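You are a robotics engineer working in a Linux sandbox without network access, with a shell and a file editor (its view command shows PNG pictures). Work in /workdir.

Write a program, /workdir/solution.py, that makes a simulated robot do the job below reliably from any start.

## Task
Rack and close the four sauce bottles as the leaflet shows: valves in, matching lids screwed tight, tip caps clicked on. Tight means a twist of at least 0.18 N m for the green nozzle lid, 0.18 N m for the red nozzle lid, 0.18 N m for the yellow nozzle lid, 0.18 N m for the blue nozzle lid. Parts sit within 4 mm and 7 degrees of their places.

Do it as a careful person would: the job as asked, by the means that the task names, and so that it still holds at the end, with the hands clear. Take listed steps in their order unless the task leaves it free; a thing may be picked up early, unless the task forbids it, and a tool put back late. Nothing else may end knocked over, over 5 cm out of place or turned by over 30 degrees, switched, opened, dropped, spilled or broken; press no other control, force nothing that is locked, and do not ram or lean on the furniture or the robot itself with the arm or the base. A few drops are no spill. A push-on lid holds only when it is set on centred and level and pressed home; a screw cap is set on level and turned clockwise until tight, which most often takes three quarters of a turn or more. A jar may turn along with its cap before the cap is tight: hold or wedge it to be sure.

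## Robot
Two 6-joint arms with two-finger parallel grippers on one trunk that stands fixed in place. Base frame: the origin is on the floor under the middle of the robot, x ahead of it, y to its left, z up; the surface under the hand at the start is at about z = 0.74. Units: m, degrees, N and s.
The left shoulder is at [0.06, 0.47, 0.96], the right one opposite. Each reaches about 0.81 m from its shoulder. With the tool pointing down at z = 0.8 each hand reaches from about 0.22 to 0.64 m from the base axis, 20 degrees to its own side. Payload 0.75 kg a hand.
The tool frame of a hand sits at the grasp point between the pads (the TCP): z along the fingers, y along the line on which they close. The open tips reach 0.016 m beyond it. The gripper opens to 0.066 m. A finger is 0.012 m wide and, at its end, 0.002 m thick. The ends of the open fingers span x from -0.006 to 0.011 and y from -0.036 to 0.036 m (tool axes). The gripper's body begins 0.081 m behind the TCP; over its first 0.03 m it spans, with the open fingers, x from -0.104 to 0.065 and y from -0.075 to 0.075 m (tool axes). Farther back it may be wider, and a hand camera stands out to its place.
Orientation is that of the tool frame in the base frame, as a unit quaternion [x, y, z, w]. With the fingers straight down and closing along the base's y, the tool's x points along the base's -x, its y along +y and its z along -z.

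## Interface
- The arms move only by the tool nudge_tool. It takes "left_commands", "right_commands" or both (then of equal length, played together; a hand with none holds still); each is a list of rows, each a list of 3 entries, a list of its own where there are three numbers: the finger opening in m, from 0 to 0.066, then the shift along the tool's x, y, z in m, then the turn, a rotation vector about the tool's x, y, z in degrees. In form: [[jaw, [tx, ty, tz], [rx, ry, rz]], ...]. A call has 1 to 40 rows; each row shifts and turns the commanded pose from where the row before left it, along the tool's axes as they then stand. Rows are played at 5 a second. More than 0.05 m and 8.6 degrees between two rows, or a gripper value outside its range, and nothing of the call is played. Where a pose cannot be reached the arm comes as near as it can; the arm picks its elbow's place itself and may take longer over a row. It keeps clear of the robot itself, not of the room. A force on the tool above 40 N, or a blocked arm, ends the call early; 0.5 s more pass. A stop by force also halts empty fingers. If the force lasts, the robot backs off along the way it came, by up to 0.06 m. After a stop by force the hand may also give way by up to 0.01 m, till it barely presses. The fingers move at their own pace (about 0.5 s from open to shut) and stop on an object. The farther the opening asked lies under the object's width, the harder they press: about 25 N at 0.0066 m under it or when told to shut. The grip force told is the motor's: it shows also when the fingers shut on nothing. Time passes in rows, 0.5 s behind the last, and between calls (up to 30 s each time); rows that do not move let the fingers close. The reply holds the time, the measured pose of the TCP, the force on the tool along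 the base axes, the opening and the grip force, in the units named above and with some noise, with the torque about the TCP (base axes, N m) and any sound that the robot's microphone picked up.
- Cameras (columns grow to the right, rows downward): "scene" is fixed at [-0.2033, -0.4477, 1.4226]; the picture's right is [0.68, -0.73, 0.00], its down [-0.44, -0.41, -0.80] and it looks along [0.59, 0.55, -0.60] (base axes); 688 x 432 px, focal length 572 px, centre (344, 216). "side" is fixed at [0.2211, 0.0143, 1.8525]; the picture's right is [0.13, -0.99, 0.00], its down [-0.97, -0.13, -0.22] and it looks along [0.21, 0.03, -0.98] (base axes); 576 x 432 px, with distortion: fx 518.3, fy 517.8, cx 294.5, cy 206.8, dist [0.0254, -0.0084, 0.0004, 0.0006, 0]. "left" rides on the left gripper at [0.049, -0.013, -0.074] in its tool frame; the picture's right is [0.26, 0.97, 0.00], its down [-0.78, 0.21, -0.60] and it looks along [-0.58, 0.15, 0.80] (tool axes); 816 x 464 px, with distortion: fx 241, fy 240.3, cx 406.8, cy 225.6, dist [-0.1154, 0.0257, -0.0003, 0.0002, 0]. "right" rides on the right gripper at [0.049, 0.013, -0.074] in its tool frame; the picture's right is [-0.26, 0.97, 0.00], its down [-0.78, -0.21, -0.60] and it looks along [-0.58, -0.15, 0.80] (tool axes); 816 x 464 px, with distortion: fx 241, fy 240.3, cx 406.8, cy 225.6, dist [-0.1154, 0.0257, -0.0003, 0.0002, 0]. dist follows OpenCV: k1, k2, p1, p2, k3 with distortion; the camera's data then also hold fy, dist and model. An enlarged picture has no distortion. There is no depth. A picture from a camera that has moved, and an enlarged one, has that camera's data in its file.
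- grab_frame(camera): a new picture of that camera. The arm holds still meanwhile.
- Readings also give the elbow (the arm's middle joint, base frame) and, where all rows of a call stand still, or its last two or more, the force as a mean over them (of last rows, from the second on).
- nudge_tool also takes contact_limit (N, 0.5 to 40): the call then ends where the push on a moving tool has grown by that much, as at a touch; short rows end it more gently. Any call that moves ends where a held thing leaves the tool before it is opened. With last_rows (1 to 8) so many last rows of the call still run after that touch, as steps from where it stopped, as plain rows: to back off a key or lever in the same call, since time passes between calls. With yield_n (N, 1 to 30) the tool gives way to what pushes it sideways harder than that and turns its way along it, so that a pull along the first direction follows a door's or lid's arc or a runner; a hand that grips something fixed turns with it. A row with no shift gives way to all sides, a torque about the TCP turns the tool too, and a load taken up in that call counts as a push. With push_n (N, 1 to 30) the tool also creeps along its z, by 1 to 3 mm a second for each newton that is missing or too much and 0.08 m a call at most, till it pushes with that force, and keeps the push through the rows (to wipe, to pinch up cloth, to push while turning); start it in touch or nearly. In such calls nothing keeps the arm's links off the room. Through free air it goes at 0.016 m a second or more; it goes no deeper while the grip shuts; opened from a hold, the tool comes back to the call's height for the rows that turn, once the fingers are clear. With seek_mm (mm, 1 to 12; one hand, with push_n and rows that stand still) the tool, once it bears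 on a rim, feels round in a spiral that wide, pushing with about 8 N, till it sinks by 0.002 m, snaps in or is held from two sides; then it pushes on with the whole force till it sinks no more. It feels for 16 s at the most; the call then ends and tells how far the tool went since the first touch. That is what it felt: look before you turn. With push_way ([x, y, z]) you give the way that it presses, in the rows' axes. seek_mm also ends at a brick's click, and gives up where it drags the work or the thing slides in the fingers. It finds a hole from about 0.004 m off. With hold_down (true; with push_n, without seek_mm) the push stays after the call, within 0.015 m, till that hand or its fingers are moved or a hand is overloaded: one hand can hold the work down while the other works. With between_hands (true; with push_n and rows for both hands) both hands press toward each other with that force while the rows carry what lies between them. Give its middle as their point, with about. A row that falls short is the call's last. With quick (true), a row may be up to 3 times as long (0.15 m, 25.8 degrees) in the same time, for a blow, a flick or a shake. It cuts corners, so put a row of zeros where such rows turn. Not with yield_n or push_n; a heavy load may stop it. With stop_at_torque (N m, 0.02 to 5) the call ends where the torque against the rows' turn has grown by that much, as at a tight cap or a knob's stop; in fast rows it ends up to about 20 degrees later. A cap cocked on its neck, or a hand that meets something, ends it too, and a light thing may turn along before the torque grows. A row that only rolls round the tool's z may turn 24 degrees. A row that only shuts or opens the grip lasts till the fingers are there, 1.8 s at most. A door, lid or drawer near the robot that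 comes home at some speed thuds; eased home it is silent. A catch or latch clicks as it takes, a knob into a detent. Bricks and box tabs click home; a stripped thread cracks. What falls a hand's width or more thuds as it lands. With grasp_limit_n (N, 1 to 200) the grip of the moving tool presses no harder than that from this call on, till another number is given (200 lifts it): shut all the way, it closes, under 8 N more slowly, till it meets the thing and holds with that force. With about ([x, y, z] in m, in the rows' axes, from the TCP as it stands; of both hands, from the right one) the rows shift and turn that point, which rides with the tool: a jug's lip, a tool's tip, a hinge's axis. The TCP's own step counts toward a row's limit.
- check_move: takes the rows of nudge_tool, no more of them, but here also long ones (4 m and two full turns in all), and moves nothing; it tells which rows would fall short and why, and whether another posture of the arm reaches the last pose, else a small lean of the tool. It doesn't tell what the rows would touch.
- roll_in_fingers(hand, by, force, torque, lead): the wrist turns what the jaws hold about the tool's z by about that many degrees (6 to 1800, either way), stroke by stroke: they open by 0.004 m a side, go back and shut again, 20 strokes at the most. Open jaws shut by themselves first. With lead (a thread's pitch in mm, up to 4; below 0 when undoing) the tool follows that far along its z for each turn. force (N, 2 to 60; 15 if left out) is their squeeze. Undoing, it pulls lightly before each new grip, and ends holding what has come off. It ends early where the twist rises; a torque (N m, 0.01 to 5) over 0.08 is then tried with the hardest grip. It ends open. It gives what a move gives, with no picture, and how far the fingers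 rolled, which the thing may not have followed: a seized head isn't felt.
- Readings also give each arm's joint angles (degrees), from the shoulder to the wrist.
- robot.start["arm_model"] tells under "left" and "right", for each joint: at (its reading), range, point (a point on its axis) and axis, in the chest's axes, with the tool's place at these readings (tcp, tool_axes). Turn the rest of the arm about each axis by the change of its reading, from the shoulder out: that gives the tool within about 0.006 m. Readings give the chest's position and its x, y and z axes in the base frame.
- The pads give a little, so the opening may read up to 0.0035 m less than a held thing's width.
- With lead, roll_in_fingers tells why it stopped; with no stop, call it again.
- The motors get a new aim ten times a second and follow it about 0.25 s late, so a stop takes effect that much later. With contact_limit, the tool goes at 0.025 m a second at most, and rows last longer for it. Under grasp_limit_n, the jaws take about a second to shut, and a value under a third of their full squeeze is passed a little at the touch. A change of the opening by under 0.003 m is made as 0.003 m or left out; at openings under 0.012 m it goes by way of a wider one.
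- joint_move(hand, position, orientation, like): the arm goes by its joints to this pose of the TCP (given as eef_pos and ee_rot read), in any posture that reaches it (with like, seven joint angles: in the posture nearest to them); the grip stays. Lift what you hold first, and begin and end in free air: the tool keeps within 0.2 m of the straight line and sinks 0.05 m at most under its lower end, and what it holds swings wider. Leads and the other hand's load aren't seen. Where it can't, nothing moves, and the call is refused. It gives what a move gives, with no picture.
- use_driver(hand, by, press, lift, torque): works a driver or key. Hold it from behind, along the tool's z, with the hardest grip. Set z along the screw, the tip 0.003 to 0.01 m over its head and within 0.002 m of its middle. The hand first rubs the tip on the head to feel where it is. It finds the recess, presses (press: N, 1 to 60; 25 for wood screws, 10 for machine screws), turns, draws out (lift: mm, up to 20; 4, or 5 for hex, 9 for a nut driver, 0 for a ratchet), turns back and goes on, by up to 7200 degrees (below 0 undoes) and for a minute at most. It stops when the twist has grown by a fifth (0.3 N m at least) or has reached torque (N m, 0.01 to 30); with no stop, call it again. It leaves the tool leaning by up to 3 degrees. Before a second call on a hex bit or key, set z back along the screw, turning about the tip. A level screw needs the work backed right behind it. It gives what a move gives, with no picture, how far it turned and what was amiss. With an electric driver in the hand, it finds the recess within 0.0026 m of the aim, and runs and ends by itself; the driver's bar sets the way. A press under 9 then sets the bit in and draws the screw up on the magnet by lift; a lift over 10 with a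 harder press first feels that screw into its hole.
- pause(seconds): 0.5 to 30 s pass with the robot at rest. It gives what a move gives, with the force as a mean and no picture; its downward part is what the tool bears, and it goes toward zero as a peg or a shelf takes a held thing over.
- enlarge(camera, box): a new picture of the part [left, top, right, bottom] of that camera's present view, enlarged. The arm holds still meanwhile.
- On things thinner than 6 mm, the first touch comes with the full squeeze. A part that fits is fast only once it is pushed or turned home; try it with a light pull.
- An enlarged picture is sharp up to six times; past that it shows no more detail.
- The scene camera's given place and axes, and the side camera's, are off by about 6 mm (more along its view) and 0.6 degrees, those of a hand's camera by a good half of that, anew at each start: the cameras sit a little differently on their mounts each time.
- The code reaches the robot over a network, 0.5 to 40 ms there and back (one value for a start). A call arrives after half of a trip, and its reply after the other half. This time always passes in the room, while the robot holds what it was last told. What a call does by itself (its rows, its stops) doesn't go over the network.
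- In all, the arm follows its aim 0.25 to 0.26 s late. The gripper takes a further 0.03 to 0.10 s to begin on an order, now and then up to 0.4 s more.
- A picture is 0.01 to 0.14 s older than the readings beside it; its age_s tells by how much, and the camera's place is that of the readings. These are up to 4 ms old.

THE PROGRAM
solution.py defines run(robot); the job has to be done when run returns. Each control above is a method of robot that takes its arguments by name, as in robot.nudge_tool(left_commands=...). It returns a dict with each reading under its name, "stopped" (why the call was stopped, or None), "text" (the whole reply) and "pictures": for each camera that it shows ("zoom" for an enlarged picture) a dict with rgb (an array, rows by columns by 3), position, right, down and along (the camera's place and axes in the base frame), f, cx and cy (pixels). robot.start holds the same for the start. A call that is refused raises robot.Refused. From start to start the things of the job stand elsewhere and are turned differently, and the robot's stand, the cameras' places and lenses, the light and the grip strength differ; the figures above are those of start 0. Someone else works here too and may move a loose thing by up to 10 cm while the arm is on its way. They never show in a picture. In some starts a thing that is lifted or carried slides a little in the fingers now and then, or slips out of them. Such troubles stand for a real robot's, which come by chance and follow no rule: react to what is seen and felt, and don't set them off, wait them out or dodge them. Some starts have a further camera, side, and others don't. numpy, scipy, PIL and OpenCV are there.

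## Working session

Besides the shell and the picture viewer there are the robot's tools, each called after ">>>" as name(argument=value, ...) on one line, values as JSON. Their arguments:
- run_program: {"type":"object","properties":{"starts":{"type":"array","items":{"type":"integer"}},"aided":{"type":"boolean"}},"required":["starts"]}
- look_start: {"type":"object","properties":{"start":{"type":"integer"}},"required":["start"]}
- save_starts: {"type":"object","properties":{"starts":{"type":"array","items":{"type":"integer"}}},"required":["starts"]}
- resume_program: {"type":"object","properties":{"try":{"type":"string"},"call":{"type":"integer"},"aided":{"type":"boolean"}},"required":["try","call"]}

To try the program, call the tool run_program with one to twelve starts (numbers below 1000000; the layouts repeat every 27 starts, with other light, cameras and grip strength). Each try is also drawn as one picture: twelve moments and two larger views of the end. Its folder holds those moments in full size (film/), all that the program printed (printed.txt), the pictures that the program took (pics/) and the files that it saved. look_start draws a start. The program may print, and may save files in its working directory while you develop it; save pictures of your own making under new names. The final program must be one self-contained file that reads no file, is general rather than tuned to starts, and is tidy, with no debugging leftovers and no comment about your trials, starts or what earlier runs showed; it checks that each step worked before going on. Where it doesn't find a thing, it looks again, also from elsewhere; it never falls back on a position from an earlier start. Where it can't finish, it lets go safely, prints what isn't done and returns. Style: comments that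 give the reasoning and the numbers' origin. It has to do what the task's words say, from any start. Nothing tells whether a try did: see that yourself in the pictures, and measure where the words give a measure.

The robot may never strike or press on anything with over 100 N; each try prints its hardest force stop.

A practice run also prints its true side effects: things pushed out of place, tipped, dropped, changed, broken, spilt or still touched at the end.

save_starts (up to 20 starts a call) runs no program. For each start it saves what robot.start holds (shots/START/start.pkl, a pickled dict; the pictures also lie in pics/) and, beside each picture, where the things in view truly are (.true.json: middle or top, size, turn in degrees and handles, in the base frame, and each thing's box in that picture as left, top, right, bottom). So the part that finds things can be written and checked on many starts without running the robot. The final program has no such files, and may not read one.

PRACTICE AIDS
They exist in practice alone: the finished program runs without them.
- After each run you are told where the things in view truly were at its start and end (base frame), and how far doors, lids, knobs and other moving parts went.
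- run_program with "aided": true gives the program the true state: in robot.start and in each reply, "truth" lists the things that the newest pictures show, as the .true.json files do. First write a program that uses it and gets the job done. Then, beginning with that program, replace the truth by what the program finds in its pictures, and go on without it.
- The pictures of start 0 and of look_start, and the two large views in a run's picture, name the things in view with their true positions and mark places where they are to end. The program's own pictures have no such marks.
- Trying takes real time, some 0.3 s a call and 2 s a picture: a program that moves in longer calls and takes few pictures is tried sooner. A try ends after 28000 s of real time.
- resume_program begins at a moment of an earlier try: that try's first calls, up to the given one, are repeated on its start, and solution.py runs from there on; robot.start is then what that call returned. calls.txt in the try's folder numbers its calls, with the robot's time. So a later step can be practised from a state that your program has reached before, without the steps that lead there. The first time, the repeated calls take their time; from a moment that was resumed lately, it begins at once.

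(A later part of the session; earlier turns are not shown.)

```bash
cd /workdir && cat src/c_vision.py
```

```text
# --------------------------------------------------------------------- vision

COLOURS = ("green", "red", "yellow", "blue")
# Middle and half width of each colour's hue in degrees, after grey balance.
HUES = {"green": (130, 35), "red": (357, 13), "yellow": (45, 10), "blue": (226, 18), "orange": (25, 10)}


class View:
    """A picture, its lens, and where its camera is believed to be (eye)."""

    def __init__(self, picture, eye=None, gains=None):
        self.rgb = np.asarray(picture["rgb"])[:, :, :3].astype(np.float32)
        self.size = np.array(self.rgb.shape[1::-1])
        self.focal = np.array([picture["f"], picture.get("fy", picture["f"])], float)
        # The given centre counts from the picture's corner, arrays from the first pixel's middle.
        self.centre = np.array([picture["cx"], picture["cy"]], float) - 0.5
        self.dist = np.array(picture["dist"], float) if picture.get("dist") is not None else np.zeros(5)
        self.told = pose(picture["position"], Rotation.from_matrix(np.column_stack(
            [picture["right"], picture["down"], picture["along"]])).as_matrix())
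        self.eye = self.told if eye is None else eye
        self.gains = np.ones(3, np.float32) if gains is None else gains
        self.smooth = cv2.GaussianBlur(self.rgb, (0, 0), 0.8)
        self.blockers = []

    def pixels(self, local):
        """Pixels of points in the camera's frame; far outside the picture for those behind it."""
        xy = local[:, :2] / np.maximum(local[:, 2:], 1e-3)
        r2 = (xy ** 2).sum(1, keepdims=True)
        k1, k2, p1, p2, k3 = self.dist
        x, y, r = xy[:, :1], xy[:, 1:], np.minimum(r2, 6.0)
        bent = xy * (1 + r * (k1 + r * (k2 + r * k3))) + (r2 < 6) * np.hstack(
            [2 * p1 * x * y + p2 * (r + 2 * x * x), p1 * (r + 2 * y * y) + 2 * p2 * x * y])
        return np.where(local[:, 2:] > 1e-3, bent * self.focal + self.centre, -1e5)

    def project(self, points):
        return self.pixels(carry(inv(self.eye), np.atleast_2d(points)))

    def rays(self, uv):
        """Unit lines of sight through pixels, in the camera's frame."""
        lens = np.array([[self.focal[0], 0, self.centre[0]], [0, self.focal[1], self.centre[1]], [0, 0, 1]])
        xy = cv2.undistortPointsIter(np.array(uv, float).reshape(-1, 1, 2), lens, self.dist, None, None,
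                                     (cv2.TERM_CRITERIA_COUNT, 30, 0))[:, 0]
        return unit(np.c_[xy, np.ones(len(xy))])

    def at_height(self, uv, z):
        rays = self.rays(uv) @ self.eye[:3, :3].T
        return self.eye[:3, 3] + rays * (z - self.eye[2, 3]) / np.minimum(rays[:, 2:], -1e-3)

    def inside(self, uv, border=3):
        return ((uv > border) & (uv < self.size - 1 - border)).all(1)

    def sample(self, image, uv):
        grid = uv.astype(np.float32).reshape(len(uv), -1, 2)
        return cv2.remap(image, grid[..., 0], grid[..., 1], cv2.INTER_LINEAR, borderMode=cv2.BORDER_REPLICATE)

    def balance(self, points):
        """Set the gains that make the bare table, seen at most of these points, grey."""
        uv = self.project(points)
        uv = uv[self.inside(uv)]
        if len(uv) > 30:
            seen = self.sample(self.smooth, uv)[:, 0]
            bright = seen[seen.sum(1) >= np.percentile(seen.sum(1), 45)] + 1
            tint = np.median(bright / bright.mean(1, keepdims=True), axis=0)
            self.gains = (1 / tint).astype(np.float32)

    def hsv(self):
        return cv2.cvtColor(self.smooth * self.gains / 255, cv2.COLOR_RGB2HSV)

    def mask(self, colour):
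        """1 where the picture has that colour, else 0."""
        middle, width = HUES[colour]
        hue, saturation, value = cv2.split(self.hsv)
        off = (hue - middle + 180) % 360 - 180
        # Where bright light clips the red, orange looks yellow and yellow looks greenish.
        beyond = 25 * (self.smooth[..., 0] > 245) if colour in ("orange", "yellow") else 0
        return ((-width < off) & (off < width + beyond) & (saturation > 0.33)
                & (saturation * value > 0.05)).astype(np.float32)


def in_sight(view, points, blockers, margin):
    """Which points lie in the picture, behind none of the blockers ((shape, pose), grown by margin)."""
    eye = view.eye[:3, 3]
    seen = view.inside(view.project(points))
    rays = unit(points - eye)
    for shape, at in blockers:
        middle = (shape.corners.min(0) + shape.corners.max(0)) / 2
        radius = np.linalg.norm(shape.corners - middle, axis=1).max() + abs(margin)
        near = seen & (np.linalg.norm(np.cross(rays, carry(at, middle) - eye), axis=1) < radius)
        if near.any():
            back = inv(at)
            seen[near] = ~shape.hides(carry(back, eye), carry(back, points[near]), margin)
    return seen


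def visible_edges(view, frame, bodies, blockers, spacing):
    """Edge points and tangents of bodies ((shape, pose) in frame) that the view can show."""
    placed = [(shape, frame @ at) for shape, at in bodies]
    found = []
    for index, (shape, at) in enumerate(placed):
        local = carry(inv(at), view.eye[:3, 3])
        distance = max(0.05, np.linalg.norm(local - shape.corners.mean(0)))
        step = spacing * min(distance, 0.25 * distance + 0.75 * abs(local[2]) + 0.03) / view.focal[0]
        points, tangents = shape.edges(local, max(step, 0.25 * MM))
        points, tangents = carry(at, points), tangents @ at[:3, :3].T
        keep = in_sight(view, points, placed[:index] + placed[index + 1:], -0.3 * MM)
        keep[keep] = in_sight(view, points[keep], list(blockers) + view.blockers, 0.8 * MM)
        found.append((points[keep], tangents[keep]))
    points, tangents = join(found)
    return carry(inv(frame), points), tangents @ frame[:3, :3]


def edge_normals(view, frame, points, tangents):
    uv = view.project(carry(frame, points))
    along = unit(view.project(carry(frame, points + 1e-4 * tangents)) - uv)
    return uv, along, along[:, ::-1] * [1, -1]


def edge_candidates(view, uv, along, across, reach):
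    """Offsets and strengths of the colour edges within reach pixels across each point."""
    offsets = np.arange(-reach - 2, reach + 3.0)
    line = uv[:, None] + offsets[None, :, None] * across[:, None]
    colour = sum(view.sample(view.smooth, line + k * along[:, None]) for k in (-1.5, 0, 1.5)) / 3
    # The square root evens out the contrast of bright and of dim pictures.
    slope = np.linalg.norm(colour[:, 2:] - colour[:, :-2], axis=2) / np.sqrt(colour.mean(2)[:, 1:-1] + 30)
    left, middle, right = slope[:, :-2], slope[:, 1:-1], slope[:, 2:]
    peak = (middle >= left) & (middle > right)
    where = offsets[2:-2] + 0.5 * (left - right) / np.minimum(left - 2 * middle + right, -1e-6) * peak
    noise = max(0.12, 1.5 * np.median(slope))
    return where, peak * np.clip((middle - noise) / (middle + 3 * noise), 0, 1)


class Fit:
    """A fitted pose, the share of the edge points that were met, and their number. The picture
    alone would pull it further by the step that solves: information @ step = pull."""

    def __init__(self, frame, share=0.0, count=0, information=None, pull=None):
        self.frame, self.share, self.count, self.information, self.pull = frame, share, count, information, pull


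def refine(view, frame, bodies, spread, blockers=(), reach=6, prior=None):
    """Fit the pose of a rigid group of bodies to the picture's edges. spread: how far it
    may lie from the prior pose, along and about its own axes (m, radians)."""
    prior = frame if prior is None else prior
    stiffness = np.diag(1 / np.square(spread))
    fit = Fit(frame)
    for width in (reach / 2, max(reach / 4, 1), 1.0):
        points, tangents = visible_edges(view, frame, bodies, blockers, 3)
        if len(points) < 12:
            return Fit(frame)
        keep = np.linspace(0, len(points) - 1, min(len(points), 900)).astype(int)
        points, tangents = points[keep], tangents[keep]
        uv, along, across = edge_normals(view, frame, points, tangents)
        where, strength = edge_candidates(view, uv, along, across, int(2 * width + 2))

        def shift(at):
            return ((view.project(carry(at, points)) - uv) * across).sum(1)

        slopes = np.column_stack([shift(frame @ twist(1e-5 * axis)) / 1e-5 for axis in np.eye(6)])
        for sigma in np.linspace(width, max(0.6, width / 2), 6):
            # Each point is drawn to its candidates by their strength and nearness, or to none.
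            gaps = where - shift(frame)[:, None]
            pull = strength * np.exp(-0.5 * (gaps / sigma) ** 2)
            total = pull.sum(1) + 1e-9
            # Neighbouring points share their errors, so about 60 count as independent.
            weight = total / (total + 0.1) / sigma ** 2 * min(1, 60 / len(points)) * 4
            normal = slopes.T @ (weight[:, None] * slopes) + stiffness
            force = slopes.T @ (weight * (pull * gaps).sum(1) / total) - stiffness @ untwist(inv(prior) @ frame)
            frame = frame @ twist(np.linalg.solve(normal, force))
        met = ((np.abs(where - shift(frame)[:, None]) < 1.3) & (strength > 0.1)).any(1)
        fit = Fit(frame, met.mean(), int(met.sum()), normal - stiffness, stiffness @ untwist(inv(prior) @ frame))
    return fit


def search(view, frame, bodies, blockers, reach, depth=0.0, colour=None):
    """The pose, shifted by up to reach across the line of sight and depth along it,
    at which the bodies' edges best meet edges of the same direction (and colour)."""
    points, tangents = visible_edges(view, frame, bodies, blockers, 6)
    if len(points) < 10:
        return frame
    keep = np.linspace(0, len(points) - 1, min(len(points), 160)).astype(int)
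    across = edge_normals(view, frame, points[keep], tangents[keep])[2]
    points = carry(frame, points[keep])
    sight = points.mean(0) - view.eye[:3, 3]
    distance = np.linalg.norm(sight)
    grain = max(1.0, reach * view.focal[0] / distance / 14)
    side = unit(np.cross(sight, view.eye[:3, 1]))
    step = grain * distance / view.focal[0]
    deeper = 2 * step * distance / np.ptp(points, axis=0).max()
    grid = np.arange(-int(reach / step), int(reach / step) + 1) * step
    depths = np.arange(-int(depth / deeper + 0.5), int(depth / deeper + 0.5) + 1) * deeper
    moves = np.array(list(itertools.product(grid, grid, depths))) @ [side, np.cross(unit(sight), side), unit(sight)]
    uv = view.project((points[None] + moves[:, None]).reshape(-1, 3))
    uv = (uv.reshape(len(moves), -1, 2) + 0.5) / grain - 0.5

    def shrunk(image):
        return cv2.resize(image, None, fx=1 / grain, fy=1 / grain, interpolation=cv2.INTER_AREA)

    xx, xy, yy = (view.sample(t, uv) for t in edge_tensor(shrunk(view.smooth)))
    u, v = across.T
    energy = np.maximum(xx * u * u + 2 * xy * u * v + yy * v * v, 0)
    clear = np.maximum(np.sqrt(energy) - np.sqrt(np.maximum(xx + yy - energy, 0)), 0)
    clear = clear / (clear + 0.6)
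    if colour:
        clear *= 0.3 + 0.7 * view.sample(cv2.dilate(shrunk(view.mask(colour)), np.ones((3, 3))), uv)
    score = np.where(((uv > 0) & (uv < view.size / grain - 1)).all(2), clear, 0.15).mean(1)
    score -= 0.03 * (np.linalg.norm(moves, axis=1) / max(reach, depth)) ** 2
    return pose(moves[score.argmax()]) @ frame


def edge_tensor(image):
    """Products of the colour slopes along the columns and rows, summed over the colours."""
    image = cv2.sqrt(image + 30)
    gx, gy = cv2.Sobel(image, -1, 1, 0, scale=0.25), cv2.Sobel(image, -1, 0, 1, scale=0.25)
    return [cv2.transform(product, np.ones((1, 3))) for product in (gx * gx, gx * gy, gy * gy)]


def blobs(view, colour, least=4):
    """Middle (pixels) and area of each patch of that colour; lettering on labels is closed over."""
    mask = cv2.morphologyEx(view.mask(colour).astype(np.uint8), cv2.MORPH_CLOSE, np.ones((3, 3)))
    found = []
    for contour in cv2.findContours(mask, cv2.RETR_EXTERNAL, cv2.CHAIN_APPROX_NONE)[0]:
        moments = cv2.moments(cv2.convexHull(contour))
        if moments["m00"] >= least:
            found.append((moments["m10"] / moments["m00"], moments["m01"] / moments["m00"], moments["m00"]))
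    return np.array(found).reshape(-1, 3)
```

```bash
cd /workdir && cat src/d_arm.py src/e_plan.py
```

```text
# ----------------------------------------------------------------------- arms

HANDS = ("left", "right")
OPEN = 0.066
# Degrees by which each joint's aim must lead it before it slides, backward and forward, and
# what each N m of the arm's weight adds to that; measured by stepping the joints to and fro.
SLACK = np.radians([[-0.17, -0.32, 0, -0.2, -0.05, -0.18], [0.17, 0.1, 0.25, 0.25, 0.3, 0.18]])
SLACK_PER_NM = np.radians([[0, -0.22, -0.28, 0, -0.5, 0], [0, -0.055, -0.1, 0, -0.4, 0]])
# N m per radian by which a joint's motor answers a lead of its aim.
STIFFNESS = np.array([70, 265, 227, 30, 100, 9])
# A joint nearer than this to its goal is left alone: about 0.3 mm at the fingers.
CLOSE_ENOUGH = np.radians([0.04, 0.04, 0.05, 0.1, 0.08, 0.15])


class Trouble(Exception):
    """A step did not work; the text says what was seen."""


class Chain:
    """One arm's kinematics, from the joint axes that the robot tells at the start."""

    def __init__(self, model, chest):
        self.real = [k for k, axis in enumerate(model["axis"]) if any(axis)]
        self.home = np.radians(model["at"])[self.real]
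        self.limits = np.radians(model["range"])[self.real]
        self.axes = unit(np.array(model["axis"], float)[self.real])
        self.points = np.array(model["point"])[self.real] + chest
        self.tool = pose(np.add(model["tcp"], chest), Rotation.from_matrix(np.array(model["tool_axes"]).T).as_matrix())
        self.shoulder = self.points[1]

    def links(self, joints):
        """The tool's pose and each joint's point and axis at these joint angles."""
        moved, points, axes = np.eye(4), [], []
        for point, axis, angle in zip(self.points, self.axes, joints - self.home):
            points.append(moved[:3, :3] @ point + moved[:3, 3])
            axes.append(moved[:3, :3] @ axis)
            axes_turn = turn(axis * angle)
            moved = moved @ pose(point - axes_turn @ point, axes_turn)
        return moved @ self.tool, np.array(points), np.array(axes)

    def jacobian(self, joints):
        tool, points, axes = self.links(joints)
        return tool, np.hstack([np.cross(axes, tool[:3, 3] - points), axes]).T

    def solve(self, goal, joints):
        """Joint angles near the given ones that reach the goal, and the distance left."""
        joints = np.array(joints, float)
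        for _ in range(40):
            tool, slopes = self.jacobian(joints)
            miss = np.r_[goal[:3, 3] - tool[:3, 3], turn_vector(goal[:3, :3] @ tool[:3, :3].T)]
            if np.abs(miss).max() < 1e-5:
                break
            step = np.linalg.solve(slopes.T @ slopes + 1e-5 * np.eye(6), slopes.T @ miss)
            joints = np.clip(joints + step * min(1, 0.4 / np.abs(step).max()), *self.limits.T)
        return joints, np.abs(miss).max()

    def weight(self, joints):
        """Torque of the arm's own weight on each joint, for three masses of about 0.8 kg."""
        tool, points, axes = self.links(joints)
        masses = np.array([(points[1] + points[2]) / 2, (points[2] + points[4]) / 2, (points[4] + tool[:3, 3]) / 2])
        levers = np.cross(masses[None] - points[:, None], -8 * UP)
        return np.einsum("jmk,jk,jm->j", levers, axes, np.arange(6)[:, None] < [2, 3, 6])


def between(a, b, share):
    return pose(a[:3, 3] + share * (b[:3, 3] - a[:3, 3]),
                turn(share * turn_vector(b[:3, :3] @ a[:3, :3].T)) @ a[:3, :3])


def apart(a, b):
    """Metres and degrees between two poses."""
    return np.linalg.norm(b[:3, 3] - a[:3, 3]), np.degrees(np.linalg.norm(turn_vector(b[:3, :3] @ a[:3, :3].T)))


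def eased(rows):
    """Shares of a move that would take so many rows at full speed, starting and ending gently."""
    count = int(np.ceil(rows + 1.5))
    speeds = np.minimum(np.minimum(np.arange(count) + 1, np.arange(count)[::-1] + 0.5) / 2.2, 1)
    while speeds.sum() / speeds.max() < rows:
        speeds = np.insert(speeds, speeds.argmax(), speeds.max())
    return np.cumsum(speeds) / speeds.sum()


def spaced(corners, step=0.035, degrees=7.0):
    """One pose for each row along straight legs through the corners."""
    poses = []
    for a, b in zip(corners, corners[1:]):
        length, angle = apart(a, b)
        poses += [between(a, b, share) for share in eased(max(length / step, angle / degrees))]
    return poses


class Arm:
    """An arm as it truly stands. Its readings are corrected by a fitted error model, and its
    aim leads each joint by the slack that friction leaves."""

    def __init__(self, robot, hand):
        self.robot, self.hand = robot, hand
        self.side = 1 if hand == "left" else -1
        self.chain = Chain(robot.start["arm_model"][hand], np.array(robot.start["chest position"]))
        # Joint offsets, sag of each joint per N m, and shift and turn of the arm's foot.
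        self.error = np.zeros(18)
        self.bias = np.zeros(6)
        self.jaw, self.load, self.heard = OPEN, 0.0, ""
        # The thing in the fingers, its pose in the tool's frame, and its pose and width when it was taken.
        self.held = self.in_hand = self.source = self.taken_at = None
        self.read(robot.start)
        self.aim = self.joints.copy()
        self.picture = View(robot.start["pictures"][hand])
        self.told_mounts = [inv(self.chain.links(self.joints)[0]) @ self.picture.told]
        self.mount = self.told_mounts[0]

    def read(self, reply):
        told = pose(reply[self.hand + "_eef_pos"], Rotation.from_quat(reply[self.hand + "_ee_rot"]).as_matrix())
        # The pose is told more finely than the joint angles are.
        self.angles = list(reply[self.hand + "_joint angles"])
        self.joints = self.chain.solve(told, np.radians(self.angles)[self.chain.real])[0]
        self.width = reply[self.hand + "_width"]
        self.squeeze = reply[self.hand + "_gripper_force"]
        self.force = np.array(reply.get(self.hand + "_mean force", reply[self.hand + "_contact_force"]))
        self.moment = np.array(reply[self.hand + "_moment"])

    def foot(self, error):
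        return pose(self.chain.shoulder) @ twist(error[12:]) @ pose(-self.chain.shoulder)

    def tool_at(self, joints, error=None, weight=None):
        error = self.error if error is None else error
        weight = self.chain.weight(joints) if weight is None else weight
        return self.foot(error) @ self.chain.links(joints + error[:6] + error[6:12] * weight)[0]

    @property
    def tool(self):
        return self.tool_at(self.joints)

    def joints_for(self, goal, near):
        """The readings at which the tool truly stands at the goal."""
        offsets = self.error[:6] + self.error[6:12] * self.chain.weight(near)
        true, miss = self.chain.solve(inv(self.foot(self.error)) @ goal, near + offsets)
        if miss > 3 * MM:
            raise Trouble(f"the {self.hand} arm cannot reach {goal[:3, 3].round(3)}")
        return true - self.error[:6] - self.error[6:12] * self.chain.weight(true - offsets)

    def aims(self, poses, push=(0, 0, 0), torque=(0, 0, 0)):
        """Joint aims that lead the tool through the poses while it bears its load and
        exerts a force and a torque."""
        self.origin = last = self.joints
        aims = []
        for goal, push in zip(poses, np.broadcast_to(push, (len(poses), 3))):
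            joints = self.joints_for(goal, last)
            slack = SLACK + SLACK_PER_NM * self.chain.weight(joints) + self.bias
            way = np.sign(joints - last) * (np.abs(joints - last) > CLOSE_ENOUGH)
            # A joint that is to stand still is aimed at the middle of its slack.
            last = np.where(way, joints, last)
            wrench = np.r_[np.add(push, self.load * UP), torque]
            aims.append(last + slack.mean(0) + way * (slack[1] - slack[0]) / 2
                        + self.chain.jacobian(joints)[1].T @ wrench / STIFFNESS)
            self.way, self.goal = way, last
        return aims

    def learn(self):
        """After a move through free air, lead the joints that fell short by a little more."""
        moved = (np.abs(self.goal - self.origin) > np.radians(0.15)) & (self.way != 0)
        self.bias = 0.95 * self.bias + 0.2 * moved * np.clip(self.goal - self.joints, -0.01, 0.01)

    def rows_needed(self, aim):
        """How many rows the way to a joint aim takes. The elbow's friction reads as a force on the tool
        that grows with its speed and as the arm gets straight: some 32 N at the pace allowed here."""
        (a, _, _), (b, points, _) = self.chain.links(self.aim), self.chain.links(aim)
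        length, angle = apart(a, b)
        bend = np.degrees(np.arccos(unit(points[2] - points[1]) @ unit(points[4] - points[2])))
        return int(max(length / 0.046, angle / 8.2, np.degrees(abs(aim - self.aim)[2]) / max(2, (bend - 22) / 4))) + 1

    def rows(self, aim, count):
        """So many rows of nudge_tool that lead to a joint aim."""
        poses = [self.chain.links(joints)[0] for joints in np.linspace(self.aim, aim, count + 1)]
        steps = [untwist(inv(a) @ b).round(9) for a, b in itertools.pairwise(poses)]
        self.aim = aim
        return [[float(self.jaw), step[:3].tolist(), np.degrees(step[3:]).tolist()] for step in steps]

    def anchor(self):
        """Tell the arm its aim outright: at the start and after a stop it is not known."""
        slack = SLACK + SLACK_PER_NM * self.chain.weight(self.joints)
        self.aim = self.joints + slack.mean(0) + self.chain.jacobian(self.joints)[1][2] * self.load / STIFFNESS
        goal = self.chain.links(self.aim)[0]
        try:
            self.read(self.robot.joint_move(hand=self.hand, position=goal[:3, 3].tolist(), like=self.angles,
                                            orientation=Rotation.from_matrix(goal[:3, :3]).as_quat().tolist()))
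        except self.robot.Refused:
            self.aim = self.joints

    def move(self, *corners, step=0.04, degrees=7.5):
        """Go through free air along straight legs."""
        play({self: self.aims(spaced([self.tool, *corners], step, degrees))})
        self.learn()

    def settle(self, goal, point=(0, 0, 0), across=0.7 * MM, upright=1.2 * MM):
        """Go to a near goal and correct until the point (tool axes) stands there."""
        for _ in range(5):
            miss = carry(self.tool, point) - carry(goal, point)
            if np.hypot(*miss[:2]) < across and abs(miss[2]) < upright and apart(self.tool, goal)[1] < 1:
                break
            self.move(goal, step=0.015)

    def grip(self, jaw, **options):
        self.jaw = jaw
        play({self: []}, **options)

    def view(self, box=None):
        """A picture of the hand's camera, or of a box in it, placed by the arm's true pose."""
        if box is None:
            picture = self.robot.grab_frame(camera=self.hand)["pictures"][self.hand]
        else:
            picture = self.robot.enlarge(camera=self.hand, box=box)["pictures"]["zoom"]
        view = View(picture, gains=self.picture.gains)
        # The camera's told place is fresher and finer than the last move's readings.
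        self.told_mounts.append(inv(self.chain.links(self.joints)[0]) @ view.told)
        first = self.told_mounts[0]
        usual = first @ twist(np.median([untwist(inv(first) @ m) for m in self.told_mounts], axis=0))
        self.joints = view.joints = self.chain.solve(view.told @ inv(usual), self.joints)[0]
        view.arm, view.width = self, self.width
        self.place_view(view)
        return view

    def place_view(self, view):
        tool = self.tool_at(view.joints)
        view.eye = tool @ self.mount
        view.blockers = [(block, tool @ pose((0, side * view.width / 2, 0))) for side, block in FINGERS]

    def zoom(self, points):
        """An enlarged picture that holds these points with some room around them."""
        self.picture.eye = self.tool @ self.mount
        uv = np.clip(self.picture.project(points), 0, self.picture.size)
        size = self.picture.size
        # Past six times an enlarged picture shows no more detail.
        half = size / 2 * min(1, max(1 / 6, ((np.ptp(uv, axis=0) + 16) / size).max()))
        middle = np.clip((uv.min(0) + uv.max(0)) / 2, half, size - half)
        return self.view([int(v) for v in np.r_[middle - half, middle + half]])


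def play(aims, still=1, **options):
    """Play joint aims on one arm or on both in step. Each moving row shakes the arm a
    little, so still rows follow."""
    rows = {arm: [] for arm in aims}
    for k in range(max(map(len, aims.values())) + still):
        goals = {arm: path[k] if k < len(path) else arm.aim for arm, path in aims.items()}
        count = max(arm.rows_needed(goal) for arm, goal in goals.items())
        for arm, goal in goals.items():
            rows[arm] += arm.rows(goal, count)
    robot = arm.robot
    for first in range(0, len(rows[arm]), 40):
        try:
            reply = robot.nudge_tool(**{arm.hand + "_commands": own[first:first + 40] for arm, own in rows.items()},
                                     **options)
        except robot.Refused as refusal:
            raise Trouble(f"a move was refused: {refusal}") from None
        for arm in aims:
            arm.read(reply)
            arm.heard += reply["text"]
        if reply["stopped"]:
            raise Trouble(f"a move was stopped: {reply['stopped']}")


# ------------------------------------------------------------------- planning

# The room that the arms keep on their ways where they can: calibration leaves about 2 mm, and
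# the soft joints stray by up to 10 mm in a fast move.
MARGIN = 0.016
# Upper arm, forearm, and wrist to TCP, from the arm's model.
UPPER_ARM, FOREARM, HAND = 0.3059, 0.3, 0.1997
# Balls (x, y, z, radius in mm, tool axes) that cover a shut finger and the gripper's body,
# after pictures of one hand taken from the side.
FINGER_BALLS = np.array([(1.5, 1.3, 14, 2.3), (6.5, 1.3, 14, 2.3), (-1, 3.5, 7, 3.5), (8, 3.5, 7, 3.5),
                         (-3, 6, -2, 5), (8, 6, -2, 5), (-6, 9, -13, 7), (9, 9, -13, 7),
                         (-10, 12, -27, 10), (9, 12, -27, 10), (-16, 17, -45, 14), (13, 17, -45, 14),
                         (-16, 18, -65, 15), (13, 18, -65, 15)]) * MM
BODY_BALLS = np.array([(x, y, -95, 17) for x in (-30, 14) for y in (-62, -31, 0, 31, 62)]
                      + [(54, 14, -91, 18), (54, -14, -91, 18), (-62, 0, -122, 30), (-95, 0, -125, 34),
                         (-116, 0, -125, 30), (0, 0, -135, 42), (0, 0, -185, 42)]) * MM


def box(x0, x1, y0, y1, top):
    return Block([(x / MM, y / MM, z / MM) for x in (x0, x1) for y in (y0, y1) for z in (0.3, top)]), pose()


# The table, and the plank that carries the arms, as the fixed cameras show them.
FURNITURE = [box(-1, 2, -2, 2, TABLE), box(-1, 0.17, -2, 2, 0.835)]
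# The other kit on the table, from the rack's middle: its low parts, its tall ones, its leaflet.
NEIGHBOURS = [box(-0.28, 0.4, 0.43, 1.2, 0.79), box(-0.28, 0.4, 0.52, 1.2, 0.88), box(0.11, 0.4, 0.485, 1.2, 1.0)]
# The table's front and right edges from the rack's middle.
EDGES = np.array([-0.28, -0.385])


def posture(arm, tools):
    """For many tool poses: elbow, wrist, and the metres to spare before the arm no longer takes
    them with ease. The wrist stays bent, since near straight its two rolls would have to spin."""
    shoulder, z = arm.chain.shoulder, tools[:, :3, 2]
    wrist = tools[:, :3, 3] - HAND * z
    span = wrist - shoulder
    length = np.linalg.norm(span, axis=1)
    outward = unit(span * [1, 1, 0])
    rise = np.arcsin(span[:, 2] / length) + np.arccos(np.clip(
        (UPPER_ARM ** 2 + length ** 2 - FOREARM ** 2) / (2 * UPPER_ARM * length), -1, 1))
    elbow = shoulder + UPPER_ARM * (np.cos(rise)[:, None] * outward + np.sin(rise)[:, None] * UP)
    forearm = unit(wrist - elbow)
    hinge = unit(np.cross(forearm, z))
    cosines = [(forearm * z).sum(1), (hinge * np.cross(UP, outward)).sum(1), (hinge * tools[:, :3, 1]).sum(1)]
    bend, arm_roll, hand_roll = np.degrees(np.arccos(np.clip(cosines, -1, 1)))
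    # The arm is straight at 0.606 m, and its shoulder ends 9 degrees over level. A degree of the
    # shoulder's counts as 3 mm, one of the wrist's as 1 mm.
    spare = [0.602 - length, length - 0.24, np.hypot(span[:, 0], span[:, 1]) - 0.11, (np.degrees(rise) - 11) * 3 * MM,
             (bend - 18) * MM, (122 - bend) * MM, (105 - arm_roll) * MM, (165 - hand_roll) * MM]
    return elbow, wrist, np.min(spare, axis=0)


def arm_balls(arm, tools, jaw, held=None):
    """Middles (pose, ball, axis) and radii of the balls that cover an arm and what it holds."""
    own = [(FINGER_BALLS + [0, jaw / 2, 0, 0]) * [1, side, 1, 1] for side in (1, -1)] + [BODY_BALLS]
    if held is not None:
        thing, in_hand = held
        own.append(np.c_[carry(in_hand, thing.shape.skin), np.full(len(thing.shape.skin), 1 * MM)])
    own = np.vstack(own)
    middles = own[:, :3] @ tools[:, :3, :3].transpose(0, 2, 1) + tools[:, None, :3, 3]
    elbow, wrist, _ = posture(arm, tools)
    shares = np.linspace(0, 1, 6)[:, None]
    forearm = wrist[:, None] + shares * (elbow - wrist)[:, None]
    return np.concatenate([middles, forearm], axis=1), np.r_[own[:, 3], np.full(len(shares), 0.04)]


def clearance(arm, tools, jaw, obstacles, held=None, other=None, spare=0.0):
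    """For each tool pose, the least gap (up to 0.04 m) between the arm with what it holds and
    the obstacles or the other arm; -1 where the arm does not take the pose with ease."""
    tools = np.reshape(tools, (-1, 4, 4))
    easy = posture(arm, inv(arm.foot(arm.error)) @ tools)[2] > spare
    gaps = np.full(len(tools), -1.0)
    if not easy.any():
        return gaps
    middles, radii = arm_balls(arm, tools[easy], jaw, held)
    points, radii = middles.reshape(-1, 3), np.tile(radii, len(middles))
    least = np.full(len(points), 0.04)
    for shape, at in obstacles:
        corners = carry(at, shape.corners)
        near = np.flatnonzero(points[:, 2] - radii < corners[:, 2].max() + 0.04)
        near = near[np.maximum(corners.min(0) - points[near], points[near] - corners.max(0)).max(1) < radii[near] + 0.04]
        if len(near):
            least[near] = np.minimum(least[near], shape.distance(carry(inv(at), points[near])) - radii[near])
    if other is not None:
        theirs, sizes = arm_balls(other, other.tool[None], other.jaw)
        near = np.flatnonzero((np.abs(points - theirs[0].mean(0)) < np.ptp(theirs[0], axis=0) + 0.15).all(1))
        if len(near):
            # The robot keeps some room between its arms by itself, so leave it 0.02 m more.
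            least[near] = np.minimum(least[near], (cdist(points[near], theirs[0]) - sizes).min(1) - radii[near] - 0.02)
    gaps[easy] = least.reshape(len(middles), -1).min(1)
    return gaps


def blend(a, b, shares, long_way=False):
    """The poses at these shares of the straight leg from a to b, turning the short or the long way round."""
    vector = turn_vector(b[:3, :3] @ a[:3, :3].T)
    poses = np.tile(np.eye(4), (len(shares), 1, 1))
    poses[:, :3, 3] = a[:3, 3] + np.outer(shares, b[:3, 3] - a[:3, 3])
    poses[:, :3, :3] = Rotation.from_rotvec(np.outer(shares, vector - 2 * np.pi * long_way * unit(vector))).as_matrix() @ a[:3, :3]
    return poses


def along(a, b):
    """Poses about 0.01 m apart on the leg from a to b; the hand's body is 0.15 m from its TCP."""
    length, angle = apart(a, b)
    return blend(a, b, np.linspace(0, 1, int((length + 0.15 * np.radians(angle)) / 0.01) + 2))


def route(start, goal, gaps, edges=None, long_way=False):
    """Corners of a short path with room to spare by gaps(poses), or None. Given the table's
    edges it keeps low and within them, so that a thing which slips does not fall far."""
    ends, low = np.array([start, goal]), edges is not None
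    end_gaps = gaps(ends)
    if end_gaps[1] < 0:
        return None

    def leg_gap(a, b):
        # An arm may leave from wherever it stands.
        poses = along(a, b)
        return np.where(np.linalg.norm(poses[:, :3, 3] - start[:3, 3], axis=1) < 0.006, 1, gaps(poses)).min()

    if leg_gap(start, goal) > min(MARGIN, np.abs(end_gaps).min() - 2 * MM) and (not low or apart(start, goal)[0] < 0.12):
        return [goal]
    # A lattice through the goal, and a column over the start; the tool turns as it gets on.
    cell = np.array([0.025, 0.025, 0.02])
    first = np.floor((ends[:, :3, 3].min(0) - (0.13, 0.1, 0) - goal[:3, 3]) / cell)
    last = np.ceil((ends[:, :3, 3].max(0) + (0.1, 0.1, 0.15) - goal[:3, 3]) / cell)
    steps = np.array([s for s in itertools.product(*map(np.arange, first, last + 1)) if any(s)])
    places = np.vstack([ends[:, :3, 3], start[:3, 3] + np.outer(np.arange(1, 8) * cell[2], UP), goal[:3, 3] + steps * cell])
    from_ends = cdist(places * [1, 1, 0.3], ends[:, :3, 3] * [1, 1, 0.3]) + 1e-9
    nodes = blend(start, goal, from_ends[:, 0] / from_ends.sum(1), long_way)
    nodes[:, :3, 3] = places
    room = np.r_[np.abs(end_gaps).clip(3 * MM, 0.04), gaps(nodes[2:])]
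    nodes, room = nodes[room >= 3 * MM], room[room >= 3 * MM]
    places = nodes[:, :3, 3]
    toll = 1 + (np.maximum(MARGIN + 4 * MM - room, 0) / 0.005) ** 2
    if low:
        toll += 15 * (places[:, 2] - places[:, 2].min()) + 40 * np.maximum(edges + 0.07 - places[:, :2], 0).max(1)
    pairs = KDTree(places).query_pairs(0.043, output_type="ndarray")
    costs = np.linalg.norm(places[pairs[:, 0]] - places[pairs[:, 1]], axis=1) * toll[pairs].sum(1)
    for _ in range(12):
        graph = csr_matrix((costs, pairs.T), shape=(len(nodes),) * 2)
        before = dijkstra(graph, directed=False, indices=1, return_predecessors=True)[1]
        if before[0] < 0:
            break
        path = [0]
        while path[-1] != 1:
            path.append(before[path[-1]])
        # Straighten it: from each corner go to the farthest node that loses no room and no lowness.
        corners = [0]
        while corners[-1] < len(path) - 1:
            i = corners[-1]
            for j in range(len(path) - 1, i, -1):
                part = path[i:j + 1]
                rise = np.linspace(*places[[path[i], path[j]], 2], len(part)) - places[part, 2]
                needed = max(min(MARGIN, room[part].min() - 2 * MM), 1 * MM) if j > i + 1 else 1 * MM
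                if (not low or rise.max() < 0.025) and leg_gap(nodes[path[i]], nodes[path[j]]) >= needed:
                    corners.append(j)
                    break
            else:
                costs[(pairs == sorted(path[i:i + 2])).all(1)] = np.inf
                break
        else:
            return [nodes[path[k]] for k in corners[1:]]
    # The short way round may lead through the end of the wrist's range.
    return None if long_way or apart(start, goal)[1] < 90 else route(start, goal, gaps, edges, True)
```

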